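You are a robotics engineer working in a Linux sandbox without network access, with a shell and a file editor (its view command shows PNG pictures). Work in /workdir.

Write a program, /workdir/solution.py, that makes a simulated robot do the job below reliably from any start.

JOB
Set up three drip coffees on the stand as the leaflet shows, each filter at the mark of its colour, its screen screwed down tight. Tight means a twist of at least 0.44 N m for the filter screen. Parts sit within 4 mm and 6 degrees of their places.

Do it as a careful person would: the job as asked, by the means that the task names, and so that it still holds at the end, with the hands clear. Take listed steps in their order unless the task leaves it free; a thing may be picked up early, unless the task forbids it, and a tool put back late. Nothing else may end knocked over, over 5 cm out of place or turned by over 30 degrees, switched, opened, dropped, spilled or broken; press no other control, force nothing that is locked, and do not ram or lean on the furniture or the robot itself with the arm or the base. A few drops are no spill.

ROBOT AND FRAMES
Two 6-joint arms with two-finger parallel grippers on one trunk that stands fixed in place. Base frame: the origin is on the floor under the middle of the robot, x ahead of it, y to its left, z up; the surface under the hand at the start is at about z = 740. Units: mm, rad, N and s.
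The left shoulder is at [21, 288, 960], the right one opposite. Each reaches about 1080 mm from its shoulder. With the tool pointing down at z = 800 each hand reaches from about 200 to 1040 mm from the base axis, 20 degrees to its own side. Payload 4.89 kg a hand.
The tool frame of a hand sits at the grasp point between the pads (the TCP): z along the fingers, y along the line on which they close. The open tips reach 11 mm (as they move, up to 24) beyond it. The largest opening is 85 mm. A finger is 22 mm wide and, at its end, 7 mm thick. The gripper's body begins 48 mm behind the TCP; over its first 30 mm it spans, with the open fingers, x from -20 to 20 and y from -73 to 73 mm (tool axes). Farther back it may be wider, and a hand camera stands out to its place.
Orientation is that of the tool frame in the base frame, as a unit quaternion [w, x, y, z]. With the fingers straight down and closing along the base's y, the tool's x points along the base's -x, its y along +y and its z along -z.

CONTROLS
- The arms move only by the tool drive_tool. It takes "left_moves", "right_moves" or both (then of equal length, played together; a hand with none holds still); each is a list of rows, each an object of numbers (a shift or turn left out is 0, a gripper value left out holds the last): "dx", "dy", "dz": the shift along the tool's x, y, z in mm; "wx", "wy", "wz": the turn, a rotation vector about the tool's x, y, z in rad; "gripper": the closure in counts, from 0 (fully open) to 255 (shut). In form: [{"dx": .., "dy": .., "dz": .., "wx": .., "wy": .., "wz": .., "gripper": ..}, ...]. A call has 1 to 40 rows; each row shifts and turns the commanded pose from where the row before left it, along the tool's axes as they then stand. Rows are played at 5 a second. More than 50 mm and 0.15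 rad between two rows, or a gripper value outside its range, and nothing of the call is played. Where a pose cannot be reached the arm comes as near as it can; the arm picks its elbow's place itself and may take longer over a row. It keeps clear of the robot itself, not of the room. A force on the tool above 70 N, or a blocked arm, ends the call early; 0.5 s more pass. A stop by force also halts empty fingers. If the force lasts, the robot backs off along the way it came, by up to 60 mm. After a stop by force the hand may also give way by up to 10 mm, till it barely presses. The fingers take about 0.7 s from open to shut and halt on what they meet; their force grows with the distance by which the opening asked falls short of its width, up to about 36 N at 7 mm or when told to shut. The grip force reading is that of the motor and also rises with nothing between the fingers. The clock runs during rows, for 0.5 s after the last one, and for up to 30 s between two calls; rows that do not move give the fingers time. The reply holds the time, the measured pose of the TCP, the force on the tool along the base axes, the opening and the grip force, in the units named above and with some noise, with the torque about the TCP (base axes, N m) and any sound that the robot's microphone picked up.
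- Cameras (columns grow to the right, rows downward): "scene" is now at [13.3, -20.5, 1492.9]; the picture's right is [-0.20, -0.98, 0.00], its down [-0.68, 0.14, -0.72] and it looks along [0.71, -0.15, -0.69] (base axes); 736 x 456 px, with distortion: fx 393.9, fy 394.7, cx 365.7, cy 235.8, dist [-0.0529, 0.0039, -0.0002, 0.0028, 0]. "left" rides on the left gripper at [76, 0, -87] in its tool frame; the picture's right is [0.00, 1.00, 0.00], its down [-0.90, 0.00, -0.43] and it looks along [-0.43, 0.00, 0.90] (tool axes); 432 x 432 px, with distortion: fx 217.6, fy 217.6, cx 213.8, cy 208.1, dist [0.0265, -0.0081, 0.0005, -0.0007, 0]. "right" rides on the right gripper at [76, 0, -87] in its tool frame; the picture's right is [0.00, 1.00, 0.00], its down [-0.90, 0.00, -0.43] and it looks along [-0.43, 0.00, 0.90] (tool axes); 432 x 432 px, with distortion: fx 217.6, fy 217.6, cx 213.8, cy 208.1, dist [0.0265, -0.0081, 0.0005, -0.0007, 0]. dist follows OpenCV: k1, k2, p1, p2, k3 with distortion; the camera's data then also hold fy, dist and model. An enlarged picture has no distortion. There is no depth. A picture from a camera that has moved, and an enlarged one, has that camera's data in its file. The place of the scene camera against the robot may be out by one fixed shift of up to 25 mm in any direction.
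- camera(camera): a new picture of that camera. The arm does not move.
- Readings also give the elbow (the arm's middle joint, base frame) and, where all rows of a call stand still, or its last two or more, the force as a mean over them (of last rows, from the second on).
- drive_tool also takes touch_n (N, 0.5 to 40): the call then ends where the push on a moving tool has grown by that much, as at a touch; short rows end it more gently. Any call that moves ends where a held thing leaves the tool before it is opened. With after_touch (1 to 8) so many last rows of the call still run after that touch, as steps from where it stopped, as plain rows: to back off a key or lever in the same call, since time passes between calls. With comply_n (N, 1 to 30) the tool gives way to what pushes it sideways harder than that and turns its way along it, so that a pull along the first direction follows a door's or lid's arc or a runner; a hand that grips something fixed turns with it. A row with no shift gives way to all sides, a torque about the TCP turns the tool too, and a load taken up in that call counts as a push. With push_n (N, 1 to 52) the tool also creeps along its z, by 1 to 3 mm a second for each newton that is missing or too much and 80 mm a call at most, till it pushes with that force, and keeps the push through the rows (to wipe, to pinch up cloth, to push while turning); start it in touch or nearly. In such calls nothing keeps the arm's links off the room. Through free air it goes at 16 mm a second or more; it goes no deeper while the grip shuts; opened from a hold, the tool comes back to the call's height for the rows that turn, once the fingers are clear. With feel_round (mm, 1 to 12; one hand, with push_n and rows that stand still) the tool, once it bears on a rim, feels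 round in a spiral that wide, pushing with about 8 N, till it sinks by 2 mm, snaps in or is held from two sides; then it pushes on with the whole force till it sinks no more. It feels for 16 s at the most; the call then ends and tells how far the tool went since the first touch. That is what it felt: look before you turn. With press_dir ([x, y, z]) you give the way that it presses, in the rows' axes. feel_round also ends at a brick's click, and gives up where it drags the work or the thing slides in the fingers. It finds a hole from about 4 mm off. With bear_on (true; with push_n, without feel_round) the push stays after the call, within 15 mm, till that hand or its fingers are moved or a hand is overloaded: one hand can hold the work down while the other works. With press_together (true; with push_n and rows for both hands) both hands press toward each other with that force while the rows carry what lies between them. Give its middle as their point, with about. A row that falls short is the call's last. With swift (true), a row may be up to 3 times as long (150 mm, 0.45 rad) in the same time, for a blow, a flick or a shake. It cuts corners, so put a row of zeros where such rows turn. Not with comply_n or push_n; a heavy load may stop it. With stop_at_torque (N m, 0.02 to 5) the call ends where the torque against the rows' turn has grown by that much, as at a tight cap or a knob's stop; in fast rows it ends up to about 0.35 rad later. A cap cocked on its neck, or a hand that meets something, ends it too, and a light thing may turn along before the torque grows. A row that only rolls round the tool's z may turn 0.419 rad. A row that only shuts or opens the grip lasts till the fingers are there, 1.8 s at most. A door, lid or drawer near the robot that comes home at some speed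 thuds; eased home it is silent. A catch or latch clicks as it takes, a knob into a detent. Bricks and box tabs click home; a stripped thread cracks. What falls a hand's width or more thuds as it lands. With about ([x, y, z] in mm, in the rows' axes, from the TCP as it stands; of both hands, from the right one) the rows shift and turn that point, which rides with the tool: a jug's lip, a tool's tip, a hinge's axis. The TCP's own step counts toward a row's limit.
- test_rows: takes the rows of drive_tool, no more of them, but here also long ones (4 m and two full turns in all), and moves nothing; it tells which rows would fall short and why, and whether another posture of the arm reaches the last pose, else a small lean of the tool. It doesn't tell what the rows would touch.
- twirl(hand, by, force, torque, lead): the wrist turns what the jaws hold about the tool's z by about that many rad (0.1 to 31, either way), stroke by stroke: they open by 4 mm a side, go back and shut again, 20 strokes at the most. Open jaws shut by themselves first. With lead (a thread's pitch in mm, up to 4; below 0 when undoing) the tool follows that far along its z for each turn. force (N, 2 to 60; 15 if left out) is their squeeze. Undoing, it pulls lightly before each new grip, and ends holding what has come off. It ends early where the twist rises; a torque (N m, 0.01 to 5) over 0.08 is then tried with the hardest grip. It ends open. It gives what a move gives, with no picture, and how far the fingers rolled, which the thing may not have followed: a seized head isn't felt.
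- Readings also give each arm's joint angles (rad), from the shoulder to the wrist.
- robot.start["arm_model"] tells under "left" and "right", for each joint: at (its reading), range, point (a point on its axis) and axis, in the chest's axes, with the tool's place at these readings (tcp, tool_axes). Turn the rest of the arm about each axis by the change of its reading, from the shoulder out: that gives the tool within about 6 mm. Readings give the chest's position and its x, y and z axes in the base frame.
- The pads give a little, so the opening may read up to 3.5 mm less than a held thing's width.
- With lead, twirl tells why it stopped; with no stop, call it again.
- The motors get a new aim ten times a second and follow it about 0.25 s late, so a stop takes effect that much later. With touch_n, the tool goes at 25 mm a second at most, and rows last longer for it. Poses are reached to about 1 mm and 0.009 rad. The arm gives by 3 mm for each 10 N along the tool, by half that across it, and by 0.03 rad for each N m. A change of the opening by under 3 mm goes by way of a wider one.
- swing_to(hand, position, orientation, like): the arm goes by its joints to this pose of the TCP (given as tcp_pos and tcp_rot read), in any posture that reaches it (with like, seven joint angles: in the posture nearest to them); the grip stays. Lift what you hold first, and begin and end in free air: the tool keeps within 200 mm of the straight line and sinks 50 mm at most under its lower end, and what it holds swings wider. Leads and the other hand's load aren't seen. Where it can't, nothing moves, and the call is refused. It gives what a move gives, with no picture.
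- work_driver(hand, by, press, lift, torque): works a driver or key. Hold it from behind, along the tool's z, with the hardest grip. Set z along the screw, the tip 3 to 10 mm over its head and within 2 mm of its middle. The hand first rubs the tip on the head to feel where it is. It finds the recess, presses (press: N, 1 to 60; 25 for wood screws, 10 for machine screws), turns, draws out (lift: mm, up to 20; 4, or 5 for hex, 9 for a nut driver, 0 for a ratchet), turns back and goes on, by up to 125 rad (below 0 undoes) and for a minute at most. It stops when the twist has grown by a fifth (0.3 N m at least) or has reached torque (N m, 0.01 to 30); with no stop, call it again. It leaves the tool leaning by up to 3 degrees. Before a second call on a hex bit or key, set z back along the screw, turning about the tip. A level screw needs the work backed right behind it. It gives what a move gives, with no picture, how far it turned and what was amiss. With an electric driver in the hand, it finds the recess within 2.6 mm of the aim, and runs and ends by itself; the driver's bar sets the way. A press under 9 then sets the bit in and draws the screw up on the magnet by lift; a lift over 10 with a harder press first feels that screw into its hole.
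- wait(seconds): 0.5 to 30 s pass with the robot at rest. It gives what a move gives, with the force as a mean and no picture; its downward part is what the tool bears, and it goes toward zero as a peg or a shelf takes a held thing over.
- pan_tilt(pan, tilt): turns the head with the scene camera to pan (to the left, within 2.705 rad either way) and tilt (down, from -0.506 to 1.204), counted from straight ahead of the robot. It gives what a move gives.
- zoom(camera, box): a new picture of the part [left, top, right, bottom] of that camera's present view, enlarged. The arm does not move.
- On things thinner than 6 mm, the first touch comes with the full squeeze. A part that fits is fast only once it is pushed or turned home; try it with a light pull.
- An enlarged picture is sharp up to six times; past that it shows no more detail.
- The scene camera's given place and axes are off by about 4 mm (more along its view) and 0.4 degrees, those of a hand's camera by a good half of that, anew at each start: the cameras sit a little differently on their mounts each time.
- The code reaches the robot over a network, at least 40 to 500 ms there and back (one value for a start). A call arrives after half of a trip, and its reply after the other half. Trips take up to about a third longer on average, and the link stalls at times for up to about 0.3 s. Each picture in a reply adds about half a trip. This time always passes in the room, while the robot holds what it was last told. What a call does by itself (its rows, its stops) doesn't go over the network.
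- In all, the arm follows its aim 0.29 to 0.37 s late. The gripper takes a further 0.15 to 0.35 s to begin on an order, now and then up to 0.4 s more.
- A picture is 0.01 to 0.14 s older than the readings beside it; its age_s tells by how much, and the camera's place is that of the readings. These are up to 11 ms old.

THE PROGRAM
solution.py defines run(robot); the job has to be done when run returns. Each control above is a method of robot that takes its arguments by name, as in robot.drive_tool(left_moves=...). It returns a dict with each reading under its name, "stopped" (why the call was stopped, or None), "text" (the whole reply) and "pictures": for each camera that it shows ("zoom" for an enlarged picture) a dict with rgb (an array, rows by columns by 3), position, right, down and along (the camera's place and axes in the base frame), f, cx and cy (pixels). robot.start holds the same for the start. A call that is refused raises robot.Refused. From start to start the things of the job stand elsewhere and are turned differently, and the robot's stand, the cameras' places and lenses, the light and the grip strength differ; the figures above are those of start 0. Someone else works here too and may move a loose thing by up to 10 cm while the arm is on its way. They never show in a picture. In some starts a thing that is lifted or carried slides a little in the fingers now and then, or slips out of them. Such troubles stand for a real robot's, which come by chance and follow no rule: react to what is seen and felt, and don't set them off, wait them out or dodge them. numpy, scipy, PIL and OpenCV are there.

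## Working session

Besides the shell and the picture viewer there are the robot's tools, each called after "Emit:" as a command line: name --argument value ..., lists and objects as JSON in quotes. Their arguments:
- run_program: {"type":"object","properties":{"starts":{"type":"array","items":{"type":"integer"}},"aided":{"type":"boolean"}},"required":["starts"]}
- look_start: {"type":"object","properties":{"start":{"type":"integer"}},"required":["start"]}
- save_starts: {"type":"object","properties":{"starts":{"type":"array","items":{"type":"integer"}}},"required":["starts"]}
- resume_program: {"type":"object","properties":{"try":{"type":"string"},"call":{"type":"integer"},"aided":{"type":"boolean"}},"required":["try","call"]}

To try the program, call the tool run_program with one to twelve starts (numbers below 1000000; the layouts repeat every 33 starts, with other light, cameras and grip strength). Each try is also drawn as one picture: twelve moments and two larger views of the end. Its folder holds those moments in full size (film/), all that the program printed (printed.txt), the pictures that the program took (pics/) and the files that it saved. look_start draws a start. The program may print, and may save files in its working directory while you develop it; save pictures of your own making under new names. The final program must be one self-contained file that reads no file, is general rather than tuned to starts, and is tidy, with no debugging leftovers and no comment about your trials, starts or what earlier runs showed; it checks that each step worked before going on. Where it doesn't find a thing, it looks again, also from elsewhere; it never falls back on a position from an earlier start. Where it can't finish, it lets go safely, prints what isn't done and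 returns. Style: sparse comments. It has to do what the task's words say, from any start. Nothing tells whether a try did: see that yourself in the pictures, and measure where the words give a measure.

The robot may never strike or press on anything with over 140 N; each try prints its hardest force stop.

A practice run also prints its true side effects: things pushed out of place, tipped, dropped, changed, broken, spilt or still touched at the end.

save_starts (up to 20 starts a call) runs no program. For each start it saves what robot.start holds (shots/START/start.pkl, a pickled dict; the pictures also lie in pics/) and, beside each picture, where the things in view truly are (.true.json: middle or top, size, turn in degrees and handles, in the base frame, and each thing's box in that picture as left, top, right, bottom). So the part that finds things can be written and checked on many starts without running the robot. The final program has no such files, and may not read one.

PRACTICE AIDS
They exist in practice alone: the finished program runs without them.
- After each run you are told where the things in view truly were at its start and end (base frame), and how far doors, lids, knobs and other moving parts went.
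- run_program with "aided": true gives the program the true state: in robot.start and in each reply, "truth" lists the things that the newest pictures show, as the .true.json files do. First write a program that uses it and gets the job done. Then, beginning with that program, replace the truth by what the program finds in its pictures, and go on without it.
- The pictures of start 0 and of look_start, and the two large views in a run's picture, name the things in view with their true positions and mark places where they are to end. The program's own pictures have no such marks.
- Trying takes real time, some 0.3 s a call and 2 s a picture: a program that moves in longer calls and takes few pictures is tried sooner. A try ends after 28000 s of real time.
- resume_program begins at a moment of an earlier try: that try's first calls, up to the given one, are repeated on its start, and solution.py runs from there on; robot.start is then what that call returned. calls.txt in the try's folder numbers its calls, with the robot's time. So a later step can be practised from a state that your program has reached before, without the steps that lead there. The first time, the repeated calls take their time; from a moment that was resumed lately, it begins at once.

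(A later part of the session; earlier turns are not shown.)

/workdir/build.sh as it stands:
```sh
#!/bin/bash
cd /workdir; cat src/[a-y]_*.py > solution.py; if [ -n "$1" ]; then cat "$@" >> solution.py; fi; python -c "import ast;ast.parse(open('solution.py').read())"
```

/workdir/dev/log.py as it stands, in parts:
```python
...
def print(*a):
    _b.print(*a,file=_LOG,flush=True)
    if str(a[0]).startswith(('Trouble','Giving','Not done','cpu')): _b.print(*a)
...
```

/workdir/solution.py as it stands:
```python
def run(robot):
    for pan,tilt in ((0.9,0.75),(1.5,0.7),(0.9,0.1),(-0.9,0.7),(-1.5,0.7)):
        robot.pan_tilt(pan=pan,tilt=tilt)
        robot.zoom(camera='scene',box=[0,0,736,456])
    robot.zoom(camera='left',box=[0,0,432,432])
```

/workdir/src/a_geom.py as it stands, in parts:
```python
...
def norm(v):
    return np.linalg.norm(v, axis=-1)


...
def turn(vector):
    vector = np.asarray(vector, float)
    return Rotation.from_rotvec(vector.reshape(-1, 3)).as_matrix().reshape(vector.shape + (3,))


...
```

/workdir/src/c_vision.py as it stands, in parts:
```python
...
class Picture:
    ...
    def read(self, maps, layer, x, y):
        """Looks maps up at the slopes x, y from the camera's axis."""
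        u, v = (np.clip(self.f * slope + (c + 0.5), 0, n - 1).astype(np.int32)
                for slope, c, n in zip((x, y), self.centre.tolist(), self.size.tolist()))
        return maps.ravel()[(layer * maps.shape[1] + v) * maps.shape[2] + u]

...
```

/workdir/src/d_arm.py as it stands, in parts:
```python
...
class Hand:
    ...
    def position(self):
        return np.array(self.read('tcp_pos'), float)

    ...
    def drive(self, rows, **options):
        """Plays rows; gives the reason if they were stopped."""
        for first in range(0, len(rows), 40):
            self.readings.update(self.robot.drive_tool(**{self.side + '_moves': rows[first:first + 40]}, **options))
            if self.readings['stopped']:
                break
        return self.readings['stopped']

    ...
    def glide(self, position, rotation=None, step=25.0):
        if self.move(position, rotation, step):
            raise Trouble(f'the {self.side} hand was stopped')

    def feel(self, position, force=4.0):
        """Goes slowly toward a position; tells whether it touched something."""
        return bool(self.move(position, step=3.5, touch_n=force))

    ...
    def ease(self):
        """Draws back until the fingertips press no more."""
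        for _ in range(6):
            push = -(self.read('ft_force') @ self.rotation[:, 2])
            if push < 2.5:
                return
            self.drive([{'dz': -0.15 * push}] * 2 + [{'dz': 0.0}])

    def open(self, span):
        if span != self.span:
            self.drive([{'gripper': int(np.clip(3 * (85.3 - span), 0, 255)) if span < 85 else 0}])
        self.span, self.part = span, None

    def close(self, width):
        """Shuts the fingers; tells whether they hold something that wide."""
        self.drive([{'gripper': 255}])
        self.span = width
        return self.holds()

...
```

```bash
cd /workdir && cat > dev/x1.py <<'E'

def run(robot):
    j=Job(robot); h,H=j.hands['right'],j.hands['left']; h.span=19
    p0,r0=h.position,h.rotation
    def yaw():
        T=h.readings.get('truth') or []
        y={t['name'][-3:]:t['yaw'] for t in T if norm(np.array(t['centre'][:2])-p0[:2])<15}
        return y.get('een',0)-y.get('cup',0)
    def tw(): return round(50*(h.read('wrist_torque')[2]-H.read('wrist_torque')[2]))
    def trial(name,tilt=(0,0),off=0,push=52,extra=0,fast=0,grip=True,n=12):
        R=r0@turn(np.radians([tilt[0],tilt[1],0]))
        tip=p0+r0@[off,0,24.4]
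        P=tip-R@[0,0,24.4]
        h.glide(h.position+3*UP); h.glide(P+3*UP,R)
        if not grip: h.open(25)
        t=h.feel(P-3*UP,6); z=h.position[2]
        if grip: h.close(16)
        h.drive([{'dz':0.}]*4,push_n=push)
        o={'push_n':push}
        if extra: h.drive([{'dz':extra/4}]*4); o={}
        y0=yaw(); out=[]
        for i in range(n):
            R=h.rotation; w=R.T@[0,0,-(fast or .06)]; ab=R.T@(np.r_[p0[:2],847]-h.position)
            if fast: s=h.drive([{'wz':fast}]*3,stop_at_torque=.56,**o); out.append((bool(s),tw()))
            else: s=h.drive([dict(zip(('wx','wy','wz'),w.tolist()))],about=ab.tolist(),**o); out.append(tw())
        print(name,'z %.1f %.1f'%(z,h.position[2]),out,y0,yaw(),h.read('ft_force'),h.read('opening'),h.readings['stopped'])
        h.ease(); h.open(19)
    trial('base',n=20)
    trial('tilt y+2',tilt=(0,2))
    trial('tilt y-2',tilt=(0,-2))
    trial('tilt x+2',tilt=(2,0))
    trial('tilt y-2 off3',tilt=(0,-2),off=3)
    trial('tilt y+2 off3',tilt=(0,2),off=3)
    trial('tips only',grip=False,n=6)
    trial('63 N',extra=3.3)
    trial('fast',fast=.4,n=1)
    trial('fast',fast=.2,n=2)
E
./build.sh dev/x1.py
```

```text
(no output)
```

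Emit:
resume_program --try "018_start8" --call 289 --aided true

```text
start 8: the program crashed; ended at 588 s after 0 calls; force stops 0; side effects: ca cup red is still touched; picture: runs/020_start8/film.png
truly, at the start (base frame, mm): coffee stand middle [825.0, -120.0, 752.0], turned -90.0 degrees; milk glass middle [780.0, 319.0, 784.0], turned -174.0 degrees; red drip saucer middle [741.0, 230.0, 757.0], turned -114.0 degrees; red filter cup middle [632.0, -571.0, 765.0], turned 150.0 degrees; red filter lid middle [823.0, -579.0, 766.0], turned 103.0 degrees; milk glass middle [953.0, 268.0, 782.0], turned -39.0 degrees; gold drip saucer middle [672.0, -186.0, 749.0], turned -63.0 degrees; gold filter cup middle [930.0, -359.0, 773.0], turned -171.0 degrees; gold filter lid middle [743.0, -547.0, 766.0], turned -92.0 degrees; milk glass middle [799.0, 104.0, 784.0], turned -153.0 degrees; blue drip saucer middle [670.0, 83.0, 753.0], turned 83.0 degrees; blue filter cup middle [974.0, -459.0, 770.0], turned 128.0 degrees; blue filter lid middle [736.0, -424.0, 766.0], turned -146.0 degrees; filter screen middle [849.0, -317.0, 769.0], turned 13.0 degrees; filter screen middle [846.0, -414.0, 769.0], turned -178.0 degrees; filter screen middle [897.0, -552.0, 769.0], turned -76.0 degrees
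truly, at the end (base frame, mm): coffee stand middle [825.0, -120.0, 752.0], turned -90.0 degrees; milk glass middle [834.0, -214.0, 788.0], turned 155.0 degrees; red drip saucer middle [835.0, -24.0, 827.0], turned -129.0 degrees; red filter cup middle [833.0, -22.0, 856.0], turned -165.0 degrees; milk glass middle [834.0, -120.0, 788.0], turned -97.0 degrees; gold drip saucer middle [834.0, -120.0, 827.0], turned -64.0 degrees; gold filter cup middle [833.0, -121.0, 852.0], turned -157.0 degrees; milk glass middle [834.0, -26.0, 788.0], turned -167.0 degrees; blue drip saucer middle [835.0, -213.0, 827.0], turned 54.0 degrees; blue filter cup middle [834.0, -214.0, 852.0], turned 145.0 degrees; filter screen middle [849.0, -317.0, 769.0], turned 13.0 degrees; filter screen middle [846.0, -414.0, 769.0], turned -179.0 degrees; bamboo board middle [815.0, 195.0, 746.0], turned -90.0 degrees; leaflet middle [1106.0, -88.0, 873.0], turned -82.0 degrees; bamboo board middle [833.0, -445.0, 746.0], turned -92.0 degrees
Traceback (most recent call last):
  File "solution.py", line 1476, in run
    j=Job(robot); h,H=j.hands['right'],j.hands['left']; h.span=19
  File "solution.py", line 877, in __init__
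    self.hands = {side: Hand(robot, side, readings) for side in SIDES}
                        ~~~~^^^^^^^^^^^^^^^^^^^^^^^
  File "solution.py", line 610, in __init__
    self.lens, self.mount = robot.start['pictures'][side], np.zeros(6)
                            ~~~~~~~~~~~~~~~~~~~~~~~^^^^^^
KeyError: 'left'
```

```bash
cd /workdir && grep -B12 -A3 "gold saucer does not sit" runs/018_start4/log.txt | cut -c1-150; echo ...; grep -B26 -m1 "blue saucer does not go" runs/018_start11/log.txt | cut -c1-130;  echo ...; grep -B5 "fingers missed the screen" runs/018_start10/log.txt | cut -c1-150; tail -22 runs/018_start0/log.txt | cut -c1-140 | head -17
```

```text
  #93 measure glass 0.81 [ 833.6 -120.6  787.5] moved [ 0.2 -0.5  0.5] tilt 1.0 truth d=[ 0.6 -0.6 -0.5] tilt 0
  232/ 463 #93 PICK gold saucer [879. 184. 755.] left head 315 lean 20
  #98 measure gold saucer 0.91 [872.7 182.8 758. ] moved [-0.3  0.3 -0.9] tilt 0.3 truth d=[-0.3 -0.2  1. ] tilt 0
    aim [0.25 0.02]
    feel left False short [-0.3  0.2  0. ] F [-0.3, 0.3, 1.1]
  260/ 501 #104 PLACE gold saucer [ 833.6 -120.6  826.5] 1 head 300
  #106 measure glass 0.75 [ 833.3 -120.4  787.5] moved [-0.3  0.2 -0.5] tilt 0.7 truth d=[ 0.3 -0.4 -0.5] tilt 0
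  #108 measure gold saucer 0.86 [ 834.4 -121.3  845.1] moved [ 0.5 -0.6 -2. ] tilt 2.1 truth d=[-0.6 -0.3  0.1] tilt 2
    held [-3.2 -0.1 14.6] [ 19.9   1.8 -53.7] open 77.9
    aim [-0.1  -0.33]
    feel left True short [0.5 0.  5.1] F [0.4, 0.5, 1.9]
  #117 measure gold saucer 0.82 [ 833.6 -119.4  824.7] moved [-0.4  0.6 -2.7] tilt 16.3 truth d=[ 0.6  0.6 -2.3] tilt 0
Trouble: the gold saucer does not sit right
  287/ 612 #123 stand [ 825.06 -119.85  752.      0.      0.      4.71] ['red', 'gold', 'blue'] table [ 609.34 -116.71    0.  ] leaflet [ 1.00079e+03 
  truth [('blue filter lid', [674.0, -330.0, 763.0], 13)]
  287/ 612 #123 PICK red saucer [991. 230. 755.] left head 330 lean 20
...
  349/ 725 #157 PLACE blue saucer [ 829.3 -214.   826.5] 2 head 120
  #159 measure glass 0.62 [ 831.  -212.5  789.4] moved [1.7 1.5 1.4] tilt 0.7 truth d=[-1.   1.5 -0.6] tilt 5
  #161 measure blue saucer 0.85 [ 831.7 -210.3  845.7] moved [ 0.4 -1.1  0.3] tilt 3.9 truth d=[ 0.7 -1.3 -0.3] tilt 4
    held [-1.1 -0.2 10.8] [  0.7   3.6 -57.2] open 79.2
    aim [-1.45 -0.74]
    feel right True short [ 0.5 -0.5  7.8] F [-0.2, 0.3, 0.5]
  #170 measure blue saucer 0.84 [ 829.7 -212.5  848.9] moved [ 0.  -0.2  0.4] tilt 2.0 truth d=[-0.3 -0.5 -0.1] tilt 2
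    held [-1.3 -0.3 10.3] [  2.5   4.1 -57.1] open 79.2
    aim [-0.5  0. ]
    feel right True short [0.6 0.1 7.3] F [-0.6, -0.1, -0.1]
  #179 measure blue saucer 0.82 [ 831.  -211.6  848.8] moved [ 0.2  0.5 -0.2] tilt 3.7 truth d=[-0.  -0.6 -0.2] tilt 4
    held [-1.   0.1 10.6] [  6.1   4.4 -56.8] open 79.2
    aim [-0.63  0.6 ]
    feel right True short [0.2 0.7 8.7] F [-1.1, 0.5, -0.2]
  #188 measure blue saucer 0.82 [ 831.6 -211.8  848.6] moved [ 0.2 -0.1 -0.2] tilt 0.9 truth d=[ 0.6 -0.8  0.6] tilt 1
    held [-1.2  0.2 10.8] [  7.2   4.4 -56.7] open 79.2
    aim [-0.05  0.25]
    feel right True short [ 1.1 -0.3  7.5] F [0.3, -1.2, 0.2]
  #195 measure blue saucer 0.82 [ 829.4 -211.3  849. ] moved [-0.1  0.   0. ] tilt 0.6 truth d=[ 0.4 -0.3  0. ] tilt 1
    held [-1.2  0.1 10.8] [  7.5   4.3 -56.6] open 79.2
    aim [-0.5  -0.56]
    feel right True short [-0.7 -0.7  8. ] F [0.1, 0.9, -0.3]
  #204 measure blue saucer 0.84 [ 830.2 -213.6  849.3] moved [ 0.1 -0.1  0. ] tilt 2.6 truth d=[ 0.2 -0.6  0.3] tilt 3
    held [-1.3  0.2 10.8] [ 10.2   4.3 -56.2] open 79.2
    aim [ 0.08 -0.33]
    feel right True short [1.3 0.5 9.5] F [-0.5, 0.0, 1.1]
Trouble: the blue saucer does not go home
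...
    feel right True short [0.1 0.  4.4] F [0.4, -0.7, 0.0]
  #284 measure blue cup 0.93 [726.6 -94.3 852.3] moved [ 0.4 -0.2  0.4] tilt 0.1 truth d=[-0.4  0.7  0.3] tilt 0
  535/1125 #284 PICK screen [ 804. -448.  770.] right head 30 lean 10
  #288 measure screen 0.87 [ 804.5 -447.8  769.1] moved [-1.7 -4.7  0.8] tilt 3.1 truth d=[-0.5  0.2  0.1] tilt 0
    feel right False short [ 0.  -0.1  0.8] F [0.2, 0.7, 0.3]
Trouble: the fingers missed the screen
  truth [('red drip saucer', [673.0, 215.0, 756.0], 20), ('milk glass', [750.0, -17.0, 766.0], 87), ('blue filter cup', [949.0, -348.0, 772.
Trouble: a glass is missing
  540/1085 #197 stand [ 816.21 -193.34  752.      0.      0.      0.  ] ['red', 'gold', 'blue'] table [ 608.29 -121.76    0.  ] leaflet [ 1.
  truth [('red drip saucer', [673.0, 215.0, 756.0], 20), ('milk glass', [750.0, -17.0, 766.0], 87), ('blue filter cup', [949.0, -348.0, 772.
Trouble: a glass is missing
  626/1217 #226 stand [ 816.21 -193.34  752.      0.      0.      0.  ] ['red', 'gold', 'blue'] table [ 608.25 -121.78    0.  ] leaflet [ 1.
  truth [('red drip saucer', [673.0, 215.0, 756.0], 20), ('milk glass', [750.0, -17.0, 766.0], 87), ('blue filter cup', [949.0, -348.0, 772.
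Trouble: a glass is missing
  714/1327 #255 stand [ 816.21 -193.34  752.      0.      0.      0.  ] ['red', 'gold', 'blue'] table [ 608.26 -121.68    0.  ] leaflet [ 1.
  truth [('red drip saucer', [673.0, 215.0, 756.0], 20), ('milk glass', [750.0, -17.0, 766.0], 87), ('blue filter cup', [949.0, -348.0, 772.
Trouble: a glass is missing
  795/1425 #281 stand [ 816.21 -193.34  752.      0.      0.      0.  ] ['red', 'gold', 'blue'] table [ 608.3  -121.89    0.  ] leaflet [ 1.
  truth [('red drip saucer', [673.0, 215.0, 756.0], 20), ('milk glass', [750.0, -17.0, 766.0], 87), ('blue filter cup', [949.0, -348.0, 772.
  830/1458 #290 PICK glass [726.  -7. 781.] right head 330 lean 0
  #295 measure glass 0.44 [736.7 -11.5 779.8] moved [-9.2 -2.4  0.9] tilt 18.1 truth d=[-13.3   5.5  13.8] tilt 87
    feel right False short [0.1 0.9 0.8] F [0.8, -0.4, 0.1]
Trouble: the fingers missed the glass
```

```bash
cd /workdir && cat > dev/err.py <<'E'
import re,sys,numpy as np,collections
D=collections.defaultdict(list)
for f in sys.argv[1:]:
    mode='pick'
    L=open(f).read().split('\n')
    for i,l in enumerate(L):
        if 'PICK' in l: mode='pick'
        if 'PLACE' in l: mode='seat'
        m=re.match(r'\s+#(\d+) measure (?:\w+ )?(\w+) (\S+) \[.*?\] moved \[.*?\] tilt (\S+) truth d=\[(.*?)\] tilt (\d+)',l)
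        if m:
            md=mode if mode=='pick' else 'held' if 'held' in L[i+1] else 'check' if 'feel' in L[i-1] else 'seat'
            d=np.array(m[5].split(),float)
            if np.abs(d).max()<15: D[m[2],md].append(np.r_[float(m[3]),np.hypot(*d[:2]),d[2],abs(float(m[4])-float(m[6]))])
for k in sorted(D):
    a=np.array(D[k]); print('%-7s %-5s n=%3d score min %.2f med %.2f | xy med %.1f p90 %.1f max %.1f | z mean %.1f sd %.1f range %.1f %.1f | tilt err med %.1f p90 %.1f max %.1f'%(*k,len(a),a[:,0].min(),np.median(a[:,0]),*np.percentile(a[:,1],[50,90,100]),a[:,2].mean(),a[:,2].std(),a[:,2].min(),a[:,2].max(),*np.percentile(a[:,3],[50,90,100])))
E
python dev/err.py runs/018_start*/log.txt; grep -h "mount" runs/018_start*/log.txt | cut -c1-130; grep -B14 -m1 "PICK.*saucer" runs/018_start11/log.txt | head -3; grep -A9 "PLACE glass.* 2 head" runs/018_start11/log.txt | cut -c1-130
```

```text
cup     check n= 28 score min 0.75 med 0.88 | xy med 0.6 p90 1.4 max 1.7 | z mean -0.3 sd 0.5 range -1.1 0.3 | tilt err med 0.6 p90 0.8 max 1.2
cup     held  n= 28 score min 0.56 med 0.78 | xy med 0.7 p90 1.8 max 2.0 | z mean -0.5 sd 0.4 range -1.2 0.4 | tilt err med 0.5 p90 0.8 max 1.3
cup     pick  n= 29 score min 0.71 med 0.84 | xy med 0.7 p90 1.5 max 1.6 | z mean -0.7 sd 0.4 range -1.4 0.1 | tilt err med 0.9 p90 1.0 max 1.2
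cup     seat  n= 23 score min 0.48 med 0.62 | xy med 0.5 p90 1.1 max 1.4 | z mean -0.1 sd 0.2 range -0.4 0.3 | tilt err med 0.5 p90 0.8 max 1.0
glass   check n= 47 score min 0.62 med 0.76 | xy med 0.8 p90 1.4 max 2.8 | z mean -0.9 sd 0.8 range -4.0 0.3 | tilt err med 1.0 p90 1.3 max 3.1
glass   held  n= 53 score min 0.61 med 0.73 | xy med 0.7 p90 1.4 max 2.7 | z mean -1.2 sd 0.8 range -3.4 0.2 | tilt err med 0.5 p90 1.0 max 2.6
glass   pick  n= 50 score min 0.44 med 0.74 | xy med 0.8 p90 1.4 max 14.4 | z mean -0.9 sd 2.3 range -4.4 13.8 | tilt err med 0.6 p90 1.1 max 68.9
glass   seat  n= 33 score min 0.54 med 0.76 | xy med 0.7 p90 1.5 max 1.8 | z mean -0.5 sd 0.3 range -1.2 0.0 | tilt err med 0.9 p90 2.4 max 4.3
lid     held  n=  1 score min 0.60 med 0.60 | xy med 0.2 p90 0.2 max 0.2 | z mean 0.0 sd 0.0 range -0.0 -0.0 | tilt err med 0.3 p90 0.3 max 0.3
lid     pick  n=  1 score min 0.83 med 0.83 | xy med 0.6 p90 0.6 max 0.6 | z mean 0.3 sd 0.0 range 0.3 0.3 | tilt err med 0.4 p90 0.4 max 0.4
lid     seat  n=  1 score min 0.84 med 0.84 | xy med 1.2 p90 1.2 max 1.2 | z mean -0.1 sd 0.0 range -0.1 -0.1 | tilt err med 1.0 p90 1.0 max 1.0
saucer  check n= 33 score min 0.59 med 0.89 | xy med 0.7 p90 1.1 max 1.4 | z mean -0.2 sd 0.5 range -2.3 1.1 | tilt err med 0.3 p90 1.2 max 16.3
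saucer  held  n= 54 score min 0.16 med 0.84 | xy med 0.6 p90 1.1 max 7.7 | z mean -0.2 sd 1.7 range -12.6 0.6 | tilt err med 0.4 p90 0.6 max 14.1
saucer  pick  n= 35 score min 0.53 med 0.88 | xy med 0.6 p90 1.1 max 1.5 | z mean 0.4 sd 0.8 range -3.9 1.1 | tilt err med 0.4 p90 1.9 max 45.0
saucer  seat  n= 27 score min 0.75 med 0.81 | xy med 0.5 p90 0.9 max 1.3 | z mean -0.1 sd 0.2 range -0.6 0.4 | tilt err med 0.3 p90 0.7 max 0.8
screen  check n= 21 score min 0.54 med 0.68 | xy med 0.8 p90 1.7 max 8.6 | z mean 1.1 sd 2.1 range -1.8 5.1 | tilt err med 0.8 p90 5.6 max 20.1
screen  held  n= 31 score min 0.56 med 0.81 | xy med 0.6 p90 0.9 max 6.4 | z mean 0.7 sd 0.8 range -0.6 4.1 | tilt err med 0.3 p90 0.6 max 12.4
screen  pick  n= 26 score min 0.79 med 0.89 | xy med 0.6 p90 0.9 max 1.2 | z mean 0.5 sd 0.3 range 0.1 0.9 | tilt err med 0.5 p90 0.7 max 3.1
  mount [-0.72 -1.02  4.67] [0.04 0.13 0.28] stand [ 816.34 -193.36] -0.18 4 truth d=[-0.7 -0.4  0. ] tilt 0
  mount [-3.11  0.37 -1.23] [ 0.    0.32 -0.08] stand [ 816.5  -193.44] 0.09 4 truth d=[-0.5 -0.4  0. ] tilt 0
  mount [ 0.58 -1.63  2.01] [-0.01 -0.03  0.14] stand [826.69 -66.64] 38.97 4 truth d=[-0.3  0.4  0. ] tilt 0
  mount [0.8  1.49 2.92] [-0.12 -0.24  0.44] stand [826.36 -66.74] 38.77 4 truth d=[-0.6  0.3  0. ] tilt 0
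    #321 STOP stopped in row 12 (left hand): the torque grew by the amount asked; the commanded pose is now the measured one
  mount [-2.26 -2.09  0.91] [-0.15  0.01 -0.02] stand [859.72 -45.69] 195.23 4 truth d=[-0.3  0.3  0. ] tilt 0
  mount [ 0.78 -1.19  1.35] [-0.25  0.3  -0.12] stand [859.25 -45.7 ] 195.28 4 truth d=[-0.8  0.3  0. ] tilt 0
  mount [ 1.18 -0.74  1.15] [-0.29  0.15  0.24] stand [ 824.18 -119.78] 270.01 4 truth d=[-0.8  0.2  0. ] tilt 0
  mount [1.82 2.16 2.06] [-0.12 -0.1   0.17] stand [ 824.69 -120.2 ] 269.73 4 truth d=[-0.3 -0.2  0. ] tilt 0
    #567 STOP stopped in row 13 (right hand): the torque grew by the amount asked; the commanded pose is now the measured one
    #699 STOP stopped in row 4 (right hand): the torque grew by the amount asked; the commanded pose is now the measured one
    #828 STOP stopped in row 4 (right hand): the torque grew by the amount asked; the commanded pose is now the measured one
    #956 STOP stopped in row 4 (right hand): the torque grew by the amount asked; the commanded pose is now the measured one
    #1081 STOP stopped in row 4 (right hand): the torque grew by the amount asked; the commanded pose is now the measured one
  mount [-1.99  0.55 -1.86] [-0.03 -0.07  0.05] stand [882.95 -71.68] 269.21 4 truth d=[-0.1 -0.7  0. ] tilt 0
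  mount [-2.97  1.86  1.69] [-0.02  0.2  -0.08] stand [882.81 -71.23] 269.49 4 truth d=[-0.2 -0.2  0. ] tilt 0
    #400 STOP stopped in row 12 (left hand): the torque grew by the amount asked; the commanded pose is now the measured one
  mount [-2.28  2.1   0.55] [0.09 0.1  0.11] stand [ 824.71 -169.95] 269.7 4 truth d=[-0.3  0.   0. ] tilt 0
  mount [-0.6  -1.6   0.68] [-0.15  0.09  0.08] stand [ 824.6  -170.32] 270.26 4 truth d=[-0.4 -0.3  0. ] tilt 0
    #280 STOP stopped in row 12 (right hand): the torque grew by the amount asked; the commanded pose is now the measured one
  mount [ 0.01 -1.16 -2.33] [-0.09 -0.1   0.  ] stand [ 824.74 -119.55] 270.03 4 truth d=[-0.3  0.4  0. ] tilt 0
  mount [1.03 0.87 2.46] [0.06 0.05 0.05] stand [ 824.7  -119.95] 270.11 4 truth d=[-0.3  0.   0. ] tilt 0
  mount [ 0.8  -1.68  1.81] [0.18 0.1  0.04] stand [796.34 -75.09] 136.39 4 truth d=[ 0.3 -0.1  0. ] tilt 0
  mount [-0.94 -1.18  0.77] [ 0.11 -0.19  0.19] stand [796.59 -74.66] 136.11 4 truth d=[0.6 0.3 0. ] tilt 0
  mount [-0.76  1.27  1.  ] [ 0.24  0.11 -0.01] stand [825.04 -69.29] 270.32 4 truth d=[0.  0.7 0. ] tilt 0
  mount [ 1.48 -0.5  -2.44] [-0.11  0.02  0.04] stand [824.5  -69.29] 269.9 4 truth d=[-0.5  0.7  0. ] tilt 0
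  mount [ 1.18  1.16 -2.96] [-0.07  0.01  0.28] stand [875.06 -70.39] 269.93 4 truth d=[ 0.1 -0.4  0. ] tilt 0
  mount [-0.24  0.3   1.24] [-0.18  0.16  0.  ] stand [874.69 -70.4 ] 269.83 4 truth d=[-0.3 -0.4  0. ] tilt 0
    #331 STOP stopped in row 12 (left hand): the torque grew by the amount asked; the commanded pose is now the measured one
    #463 STOP stopped in row 4 (left hand): the torque grew by the amount asked; the commanded pose is now the measured one
    #592 STOP stopped in row 4 (left hand): the torque grew by the amount asked; the commanded pose is now the measured one
  mount [-1.21  1.34  4.58] [0.18 0.01 0.03] stand [ 825.22 -120.18] 270.08 4 truth d=[ 0.2 -0.2  0. ] tilt 0
  mount [-0.81 -2.59  4.36] [-0.09  0.25 -0.1 ] stand [ 824.89 -119.68] 270.16 4 truth d=[-0.1  0.3  0. ] tilt 0
    #281 STOP stopped in row 12 (right hand): the torque grew by the amount asked; the commanded pose is now the measured one
    #410 STOP stopped in row 4 (right hand): the torque grew by the amount asked; the commanded pose is now the measured one
    #549 STOP stopped in row 12 (right hand): the torque grew by the amount asked; the commanded pose is now the measured one
    #666 STOP stopped in row 3 (right hand): the torque grew by the amount asked; the commanded pose is now the measured one
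  mount [ 0.09  2.44 -3.26] [-0.12  0.01  0.02] stand [874.16 -70.79] 270.04 4 truth d=[-0.8 -0.8  0. ] tilt 0
  mount [ 0.15  0.13 -2.29] [-0.3   0.12  0.07] stand [874.47 -70.87] 270.34 4 truth d=[-0.5 -0.9  0. ] tilt 0
    #324 STOP stopped in row 12 (left hand): the torque grew by the amount asked; the commanded pose is now the measured one
    held [-10.8   0.2  26.3] [ 29.9   0.3 -48.9] open 53.9
    aim [ 0.35 -0.24]
    feel left True short [0.6 0.6 2. ] F [0.1, 0.0, 0.1]
  117/ 227 #37 PLACE glass [ 832.2 -214.   788. ] 2 head 285
  stand [ 824.35 -119.77  752.      0.      0.      4.71] truth d=[-0.7  0.2  0. ] tilt 0
  #42 measure glass 0.73 [ 829.5 -213.9  810.7] moved [-0.5  0.3  0. ] tilt 1.0 truth d=[-0.5  0.1 -3.3] tilt 1
    held [-10.4   0.4  29. ] [ 29.4  -0.5 -49.2] open 55.5
    aim [-0.11 -0.52]
    feel left True short [ 1.  -1.3  2.4] F [0.8, 0.3, -0.2]
  #52 measure glass 0.68 [ 829.4 -213.1  789.9] moved [-3.9  1.3  1.2] tilt 1.9 truth d=[-2.6  0.9 -0.1] tilt 5
  142/ 291 #52 PICK glass [969. 198. 781.] left head 315 lean 30
  #56 measure glass 0.75 [967.2 197.7 778.9] moved [ 0.  -0.2 -0.4] tilt 10.2 truth d=[-0.8 -0.3 -1.1] tilt 10
    feel left False short [-0.9 -0.9 -0.8] F [0.0, 0.8, -0.8]
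```

```bash
cd /workdir; ls; wc -l src/*.py dev/*.py; cat build.sh; cat src/a_geom.py src/b_shapes.py
```

```text
build.sh
dev
dump.py
mont.py
pics
runs
shots
solution.py
src
start0
stats.py
   72 src/a_geom.py
  129 src/b_shapes.py
  219 src/c_vision.py
  282 src/d_arm.py
  160 src/e_plan.py
  611 src/f_job.py
   15 dev/err.py
   81 dev/log.py
   53 dev/m1.py
   12 dev/m2.py
   20 dev/meas.py
   34 dev/mock.py
    3 dev/only_survey.py
   19 dev/t1.py
   16 dev/t2.py
    9 dev/t3.py
   22 dev/t4.py
   13 dev/tw.py
   24 dev/vt.py
  106 dev/x0.py
   37 dev/x1.py
 1937 total
#!/bin/bash
cd /workdir; cat src/[a-y]_*.py > solution.py; if [ -n "$1" ]; then cat "$@" >> solution.py; fi; python -c "import ast;ast.parse(open('solution.py').read())"
"""Sets up three drip coffees on their stand: glass, saucer, cup, screen (screwed tight), lid."""
from functools import lru_cache

import cv2
import numpy as np
from scipy.optimize import least_squares, linear_sum_assignment
from scipy.spatial import cKDTree
from scipy.spatial.transform import Rotation

TABLE = 740.0
UP = np.array([0.0, 0.0, 1.0])
COLOURS = ('red', 'gold', 'blue')
PAINTS = COLOURS + ('dark', 'milk', 'steel', 'wood', 'bamboo', 'paper', 'tint')


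class Trouble(Exception):
    """A step did not work."""


# ---------------------------------------------------------------- geometry

def norm(v):
    return np.linalg.norm(v, axis=-1)


def unit(v):
    return v / np.maximum(norm(v), 1e-9)[..., None]


def dot(a, b):
    return (a * b).sum(-1)


def turn(vector):
    vector = np.asarray(vector, float)
    return Rotation.from_rotvec(vector.reshape(-1, 3)).as_matrix().reshape(vector.shape + (3,))


def turn_vector(matrix):
    return Rotation.from_matrix(matrix).as_rotvec()


def spin(angle):
    return turn(np.multiply.outer(angle, UP))


def swing(a, b):
    """The shortest rotation that takes direction a to direction b."""
    axis = np.cross(a, b)
    return turn(unit(axis) * np.arctan2(norm(axis), dot(a, b))[..., None])


def angle_between(a, b):
    return np.degrees(np.arctan2(norm(np.cross(a, b)), dot(a, b)))


def apply(matrix, vector):
    return (matrix @ np.asarray(vector)[..., None])[..., 0]


def grid(*axes):
    return np.stack(np.meshgrid(*axes, indexing='ij'), -1).reshape(-1, len(axes))


def ring(radius, z, count):
    a = (np.arange(count) + 0.5) * 2 * np.pi / count
    return np.stack([radius * np.cos(a), radius * np.sin(a), np.full(count, float(z))], 1)


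def ramp(x, low, high):
    return np.clip((x - low) / (high - low), 0, 1)


# ---------------------------------------------------------------- shapes

def circle_edge(radius, z, spacing, centre=(0, 0, 0)):
    points = ring(radius, z, max(10, int(2 * np.pi * radius / spacing)))
    return points + centre, unit(np.cross(UP, points))


def line_edges(corners, spacing):
    edges = []
    for a, b in zip(np.array(corners[:-1], float), np.array(corners[1:], float)):
        count = max(1, round(norm(b - a) / spacing))
        along = (np.arange(count)[:, None] + 0.5) / count
        edges.append((a + along * (b - a), np.tile(unit(b - a), (count, 1))))
    return edges


def rectangle(x, y, width, depth, z):
    return [(x + i * width / 2, y + j * depth / 2, z) for i, j in ((-1, -1), (1, -1), (1, 1), (-1, 1), (-1, -1))]


def join(pairs):
    return tuple(np.concatenate(column) for column in zip(*pairs))


class Rigid:
    """A thing that turns only about the vertical: its edges, and spots of known paint."""

    def __init__(self, edges, spots):
        self.outline = join(edges) + join([(np.array(p, float), np.full(len(p), PAINTS.index(paint)))
                                           for paint, p in spots])

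    def views(self, eye, poses):
        for group in np.array_split(np.arange(len(poses)), len(poses) // 20000 + 1):
            yield group, spin(poses[group, 5]), self.outline


class Lathe:
    """A round part. Profiles are (radius, height, paint of the face that follows), from its foot."""

    def __init__(self, name, profile, blocks, shell=()):
        self.name, self.blocks = name, blocks
        self.radius = max(r for r, _, _ in blocks)
        self.height = max(top for _, _, top in blocks)
        self.faces = [(np.array(a[:2], float), np.array(b[:2], float), a[2])
                      for line in (profile, shell) for a, b in zip(line, line[1:])]
        section = np.zeros((4 * 80, 4 * 45), np.uint8)
        cv2.fillPoly(section, [np.array([(4 * r, 4 * z + 8) for r, z, _ in profile], np.int32)], 1)
        self.section = cv2.erode(section, np.ones((5, 5), np.uint8)).astype(bool)

    def in_sight(self, points, eye):
        rays = points[:, None] + unit(eye - points)[:, None] * np.arange(1, 90, 0.8)[:, None]
        r = np.clip(4 * norm(rays[..., :2]) + 0.5, 0, self.section.shape[1] - 1).astype(int)
        z = np.clip(4 * rays[..., 2] + 8.5, 0, self.section.shape[0] - 1).astype(int)
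        return ~self.section[z, r].any(1)

    @lru_cache(maxsize=None)
    def outline(self, elevation, distance):
        """What an eye in the part's x-z plane sees of it, about the part's middle."""
        middle = UP * self.height / 2
        eye = middle + distance * np.array([np.cos(elevation), 0, np.sin(elevation)])
        spacing = 3 if distance < 500 else 5
        creases = {tuple(end) for face in self.faces for end in face[:2] if end[0] > 2.5}
        edges = [circle_edge(r, z, spacing) for r, z in sorted(creases)]
        spots = []
        for a, b, paint in self.faces:
            out, up = unit(b - a)[::-1] * (1, -1)
            cosine = (a[0] - up * (eye[2] - a[1]) / out) / max(eye[0], 1e-3) if out > 0.1 else 1
            if abs(cosine) < 1 and norm(b - a) > 4:
                for sine in np.sqrt(1 - cosine ** 2) * np.array([-1, 1]):
                    edges += line_edges([(r * cosine, r * sine, z) for r, z in (a, b)], 0.7 * spacing)
            for r, _, z in line_edges([(a[0], 0, a[1]), (b[0], 0, b[1])], 8)[0][0]:
                points = ring(r, z, max(3, int(r * min(norm(b - a), 8) / 14)))
                facing = dot(out * unit(points * (1, 1, 0)) + up * UP, unit(eye - points)) > 0.25
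                if paint:
                    spots.append((points[facing], np.full(facing.sum(), PAINTS.index(paint))))
        (points, tangents), (spots, paints) = join(edges), join(spots)
        seen, shown = self.in_sight(points, eye), self.in_sight(spots, eye)
        return points[seen] - middle, tangents[seen], spots[shown] - middle, paints[shown]

    def views(self, eye, poses):
        axis, to_eye = axis_of(poses), eye - poses[:, :3]
        side = unit(np.cross(axis, to_eye) + 1e-6)
        frames = np.stack([np.cross(side, axis), side, axis], -1)
        elevation = np.round(np.arcsin(np.clip(dot(axis, unit(to_eye)), -1, 1)) / 0.05)
        keys = elevation + 1j * np.round(8 * np.log(norm(to_eye)))
        for key in np.unique(keys):
            group = np.flatnonzero(keys == key)
            yield group, frames[group], self.outline(0.05 * key.real, np.exp(key.imag / 8))


def axis_of(pose):
    """A pose is x, y, z of the middle, a tilt (rotation vector about x and y) and a turn about z."""
    return turn(pose[..., 3:6] * (1, 1, 0))[..., 2]


def pose_of(middle, axis=UP):
    return np.r_[middle, turn_vector(swing(UP, axis))[:2], 0.0]


GLASS = Lathe('glass', [(0, 8, 'milk'), (22, 8, 'milk'), (22.7, 22, 'milk'), (0, 22, None)], [(28, 0, 72)],
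              shell=[(24, 0, None), (27.85, 72, None), (25.3, 72, None)])
SAUCER = Lathe('saucer', [(r, z, 'tint') for r, z in (
    (0, 0), (24, 0), (24, 7), (40, 7), (40, 19), (37.7, 19), (37.7, 10), (31.2, 10), (31.2, 16), (29.3, 16),
    (29.3, 10), (0, 10))], [(24, 0, 7), (40, 7, 19)])
CUP = Lathe('cup', [(0, 0, 'tint'), (28, 0, 'tint'), (28, 50, 'tint'), (25, 50, 'tint'), (25, 18, 'dark'),
                    (0, 18, None)], [(28, 0, 50)])
SCREEN = Lathe('screen', [(r, z, 'steel') for r, z in (
    (0, 0), (23.25, 0), (23.25, 2), (5, 2), (5, 15), (3.8, 15), (3.8, 30), (7.8, 30), (7.8, 42), (0, 42))],
    [(23, 0, 3), (8, 3, 42)])
LID = Lathe('lid', [(r, z, 'tint') for r, z in (
    (0, 0), (24, 0), (24, 6), (29.5, 6), (29.5, 8), (24, 8), (24, 19), (20, 22))]
    + [(9, 22, 'dark'), (9, 36, 'dark'), (0, 36, None)], [(29.5, 0, 8), (24, 8, 22), (9, 22, 36)])
TINTED = (SAUCER, CUP, LID)

WELLS = grid([-94.0, 0.0, 94.0], [8.0], [12.0])
MARKS = [grid(x + np.array([-15, 0, 15]), [-40], [12]) for x in WELLS[:, 0]]
STAND = Rigid(line_edges(rectangle(0, 0, 270, 110, 12), 10)
              + [circle_edge(25.7, 0, 5, well) for well in WELLS]
              + [edge for x in WELLS[:, 0] for edge in line_edges(rectangle(x, -40, 50, 18, 12), 6)],
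              [('wood', grid([-128, -47, 47, 128], [-20, 15, 45], [12])), ('tint', np.concatenate(MARKS))])
BOARD = Rigid(line_edges(rectangle(0, 0, 260, 330, 4), 12),
              [('bamboo', grid(np.linspace(-110, 110, 5), np.linspace(-140, 140, 6), [4]))])
LEAFLET = Rigid(line_edges([(0, -213, 0), (0, 213, 0), (150, 213, 265), (150, -213, 265), (0, -213, 0)], 12),
                [('paper', [(150 * t, y, 265 * t) for t in (0.05, 0.5, 0.92) for y in range(-190, 191, 76)])])
TABLE_TOP = Rigid(line_edges([(600, 600, 0), (50, 600, 0)], 15) + line_edges([(0, 550, 0), (0, -550, 0)], 15)
                  + line_edges([(50, -600, 0), (600, -600, 0)], 15),
                  [('steel', grid([15, 200, 400], [-575, 575], [0]))])
```

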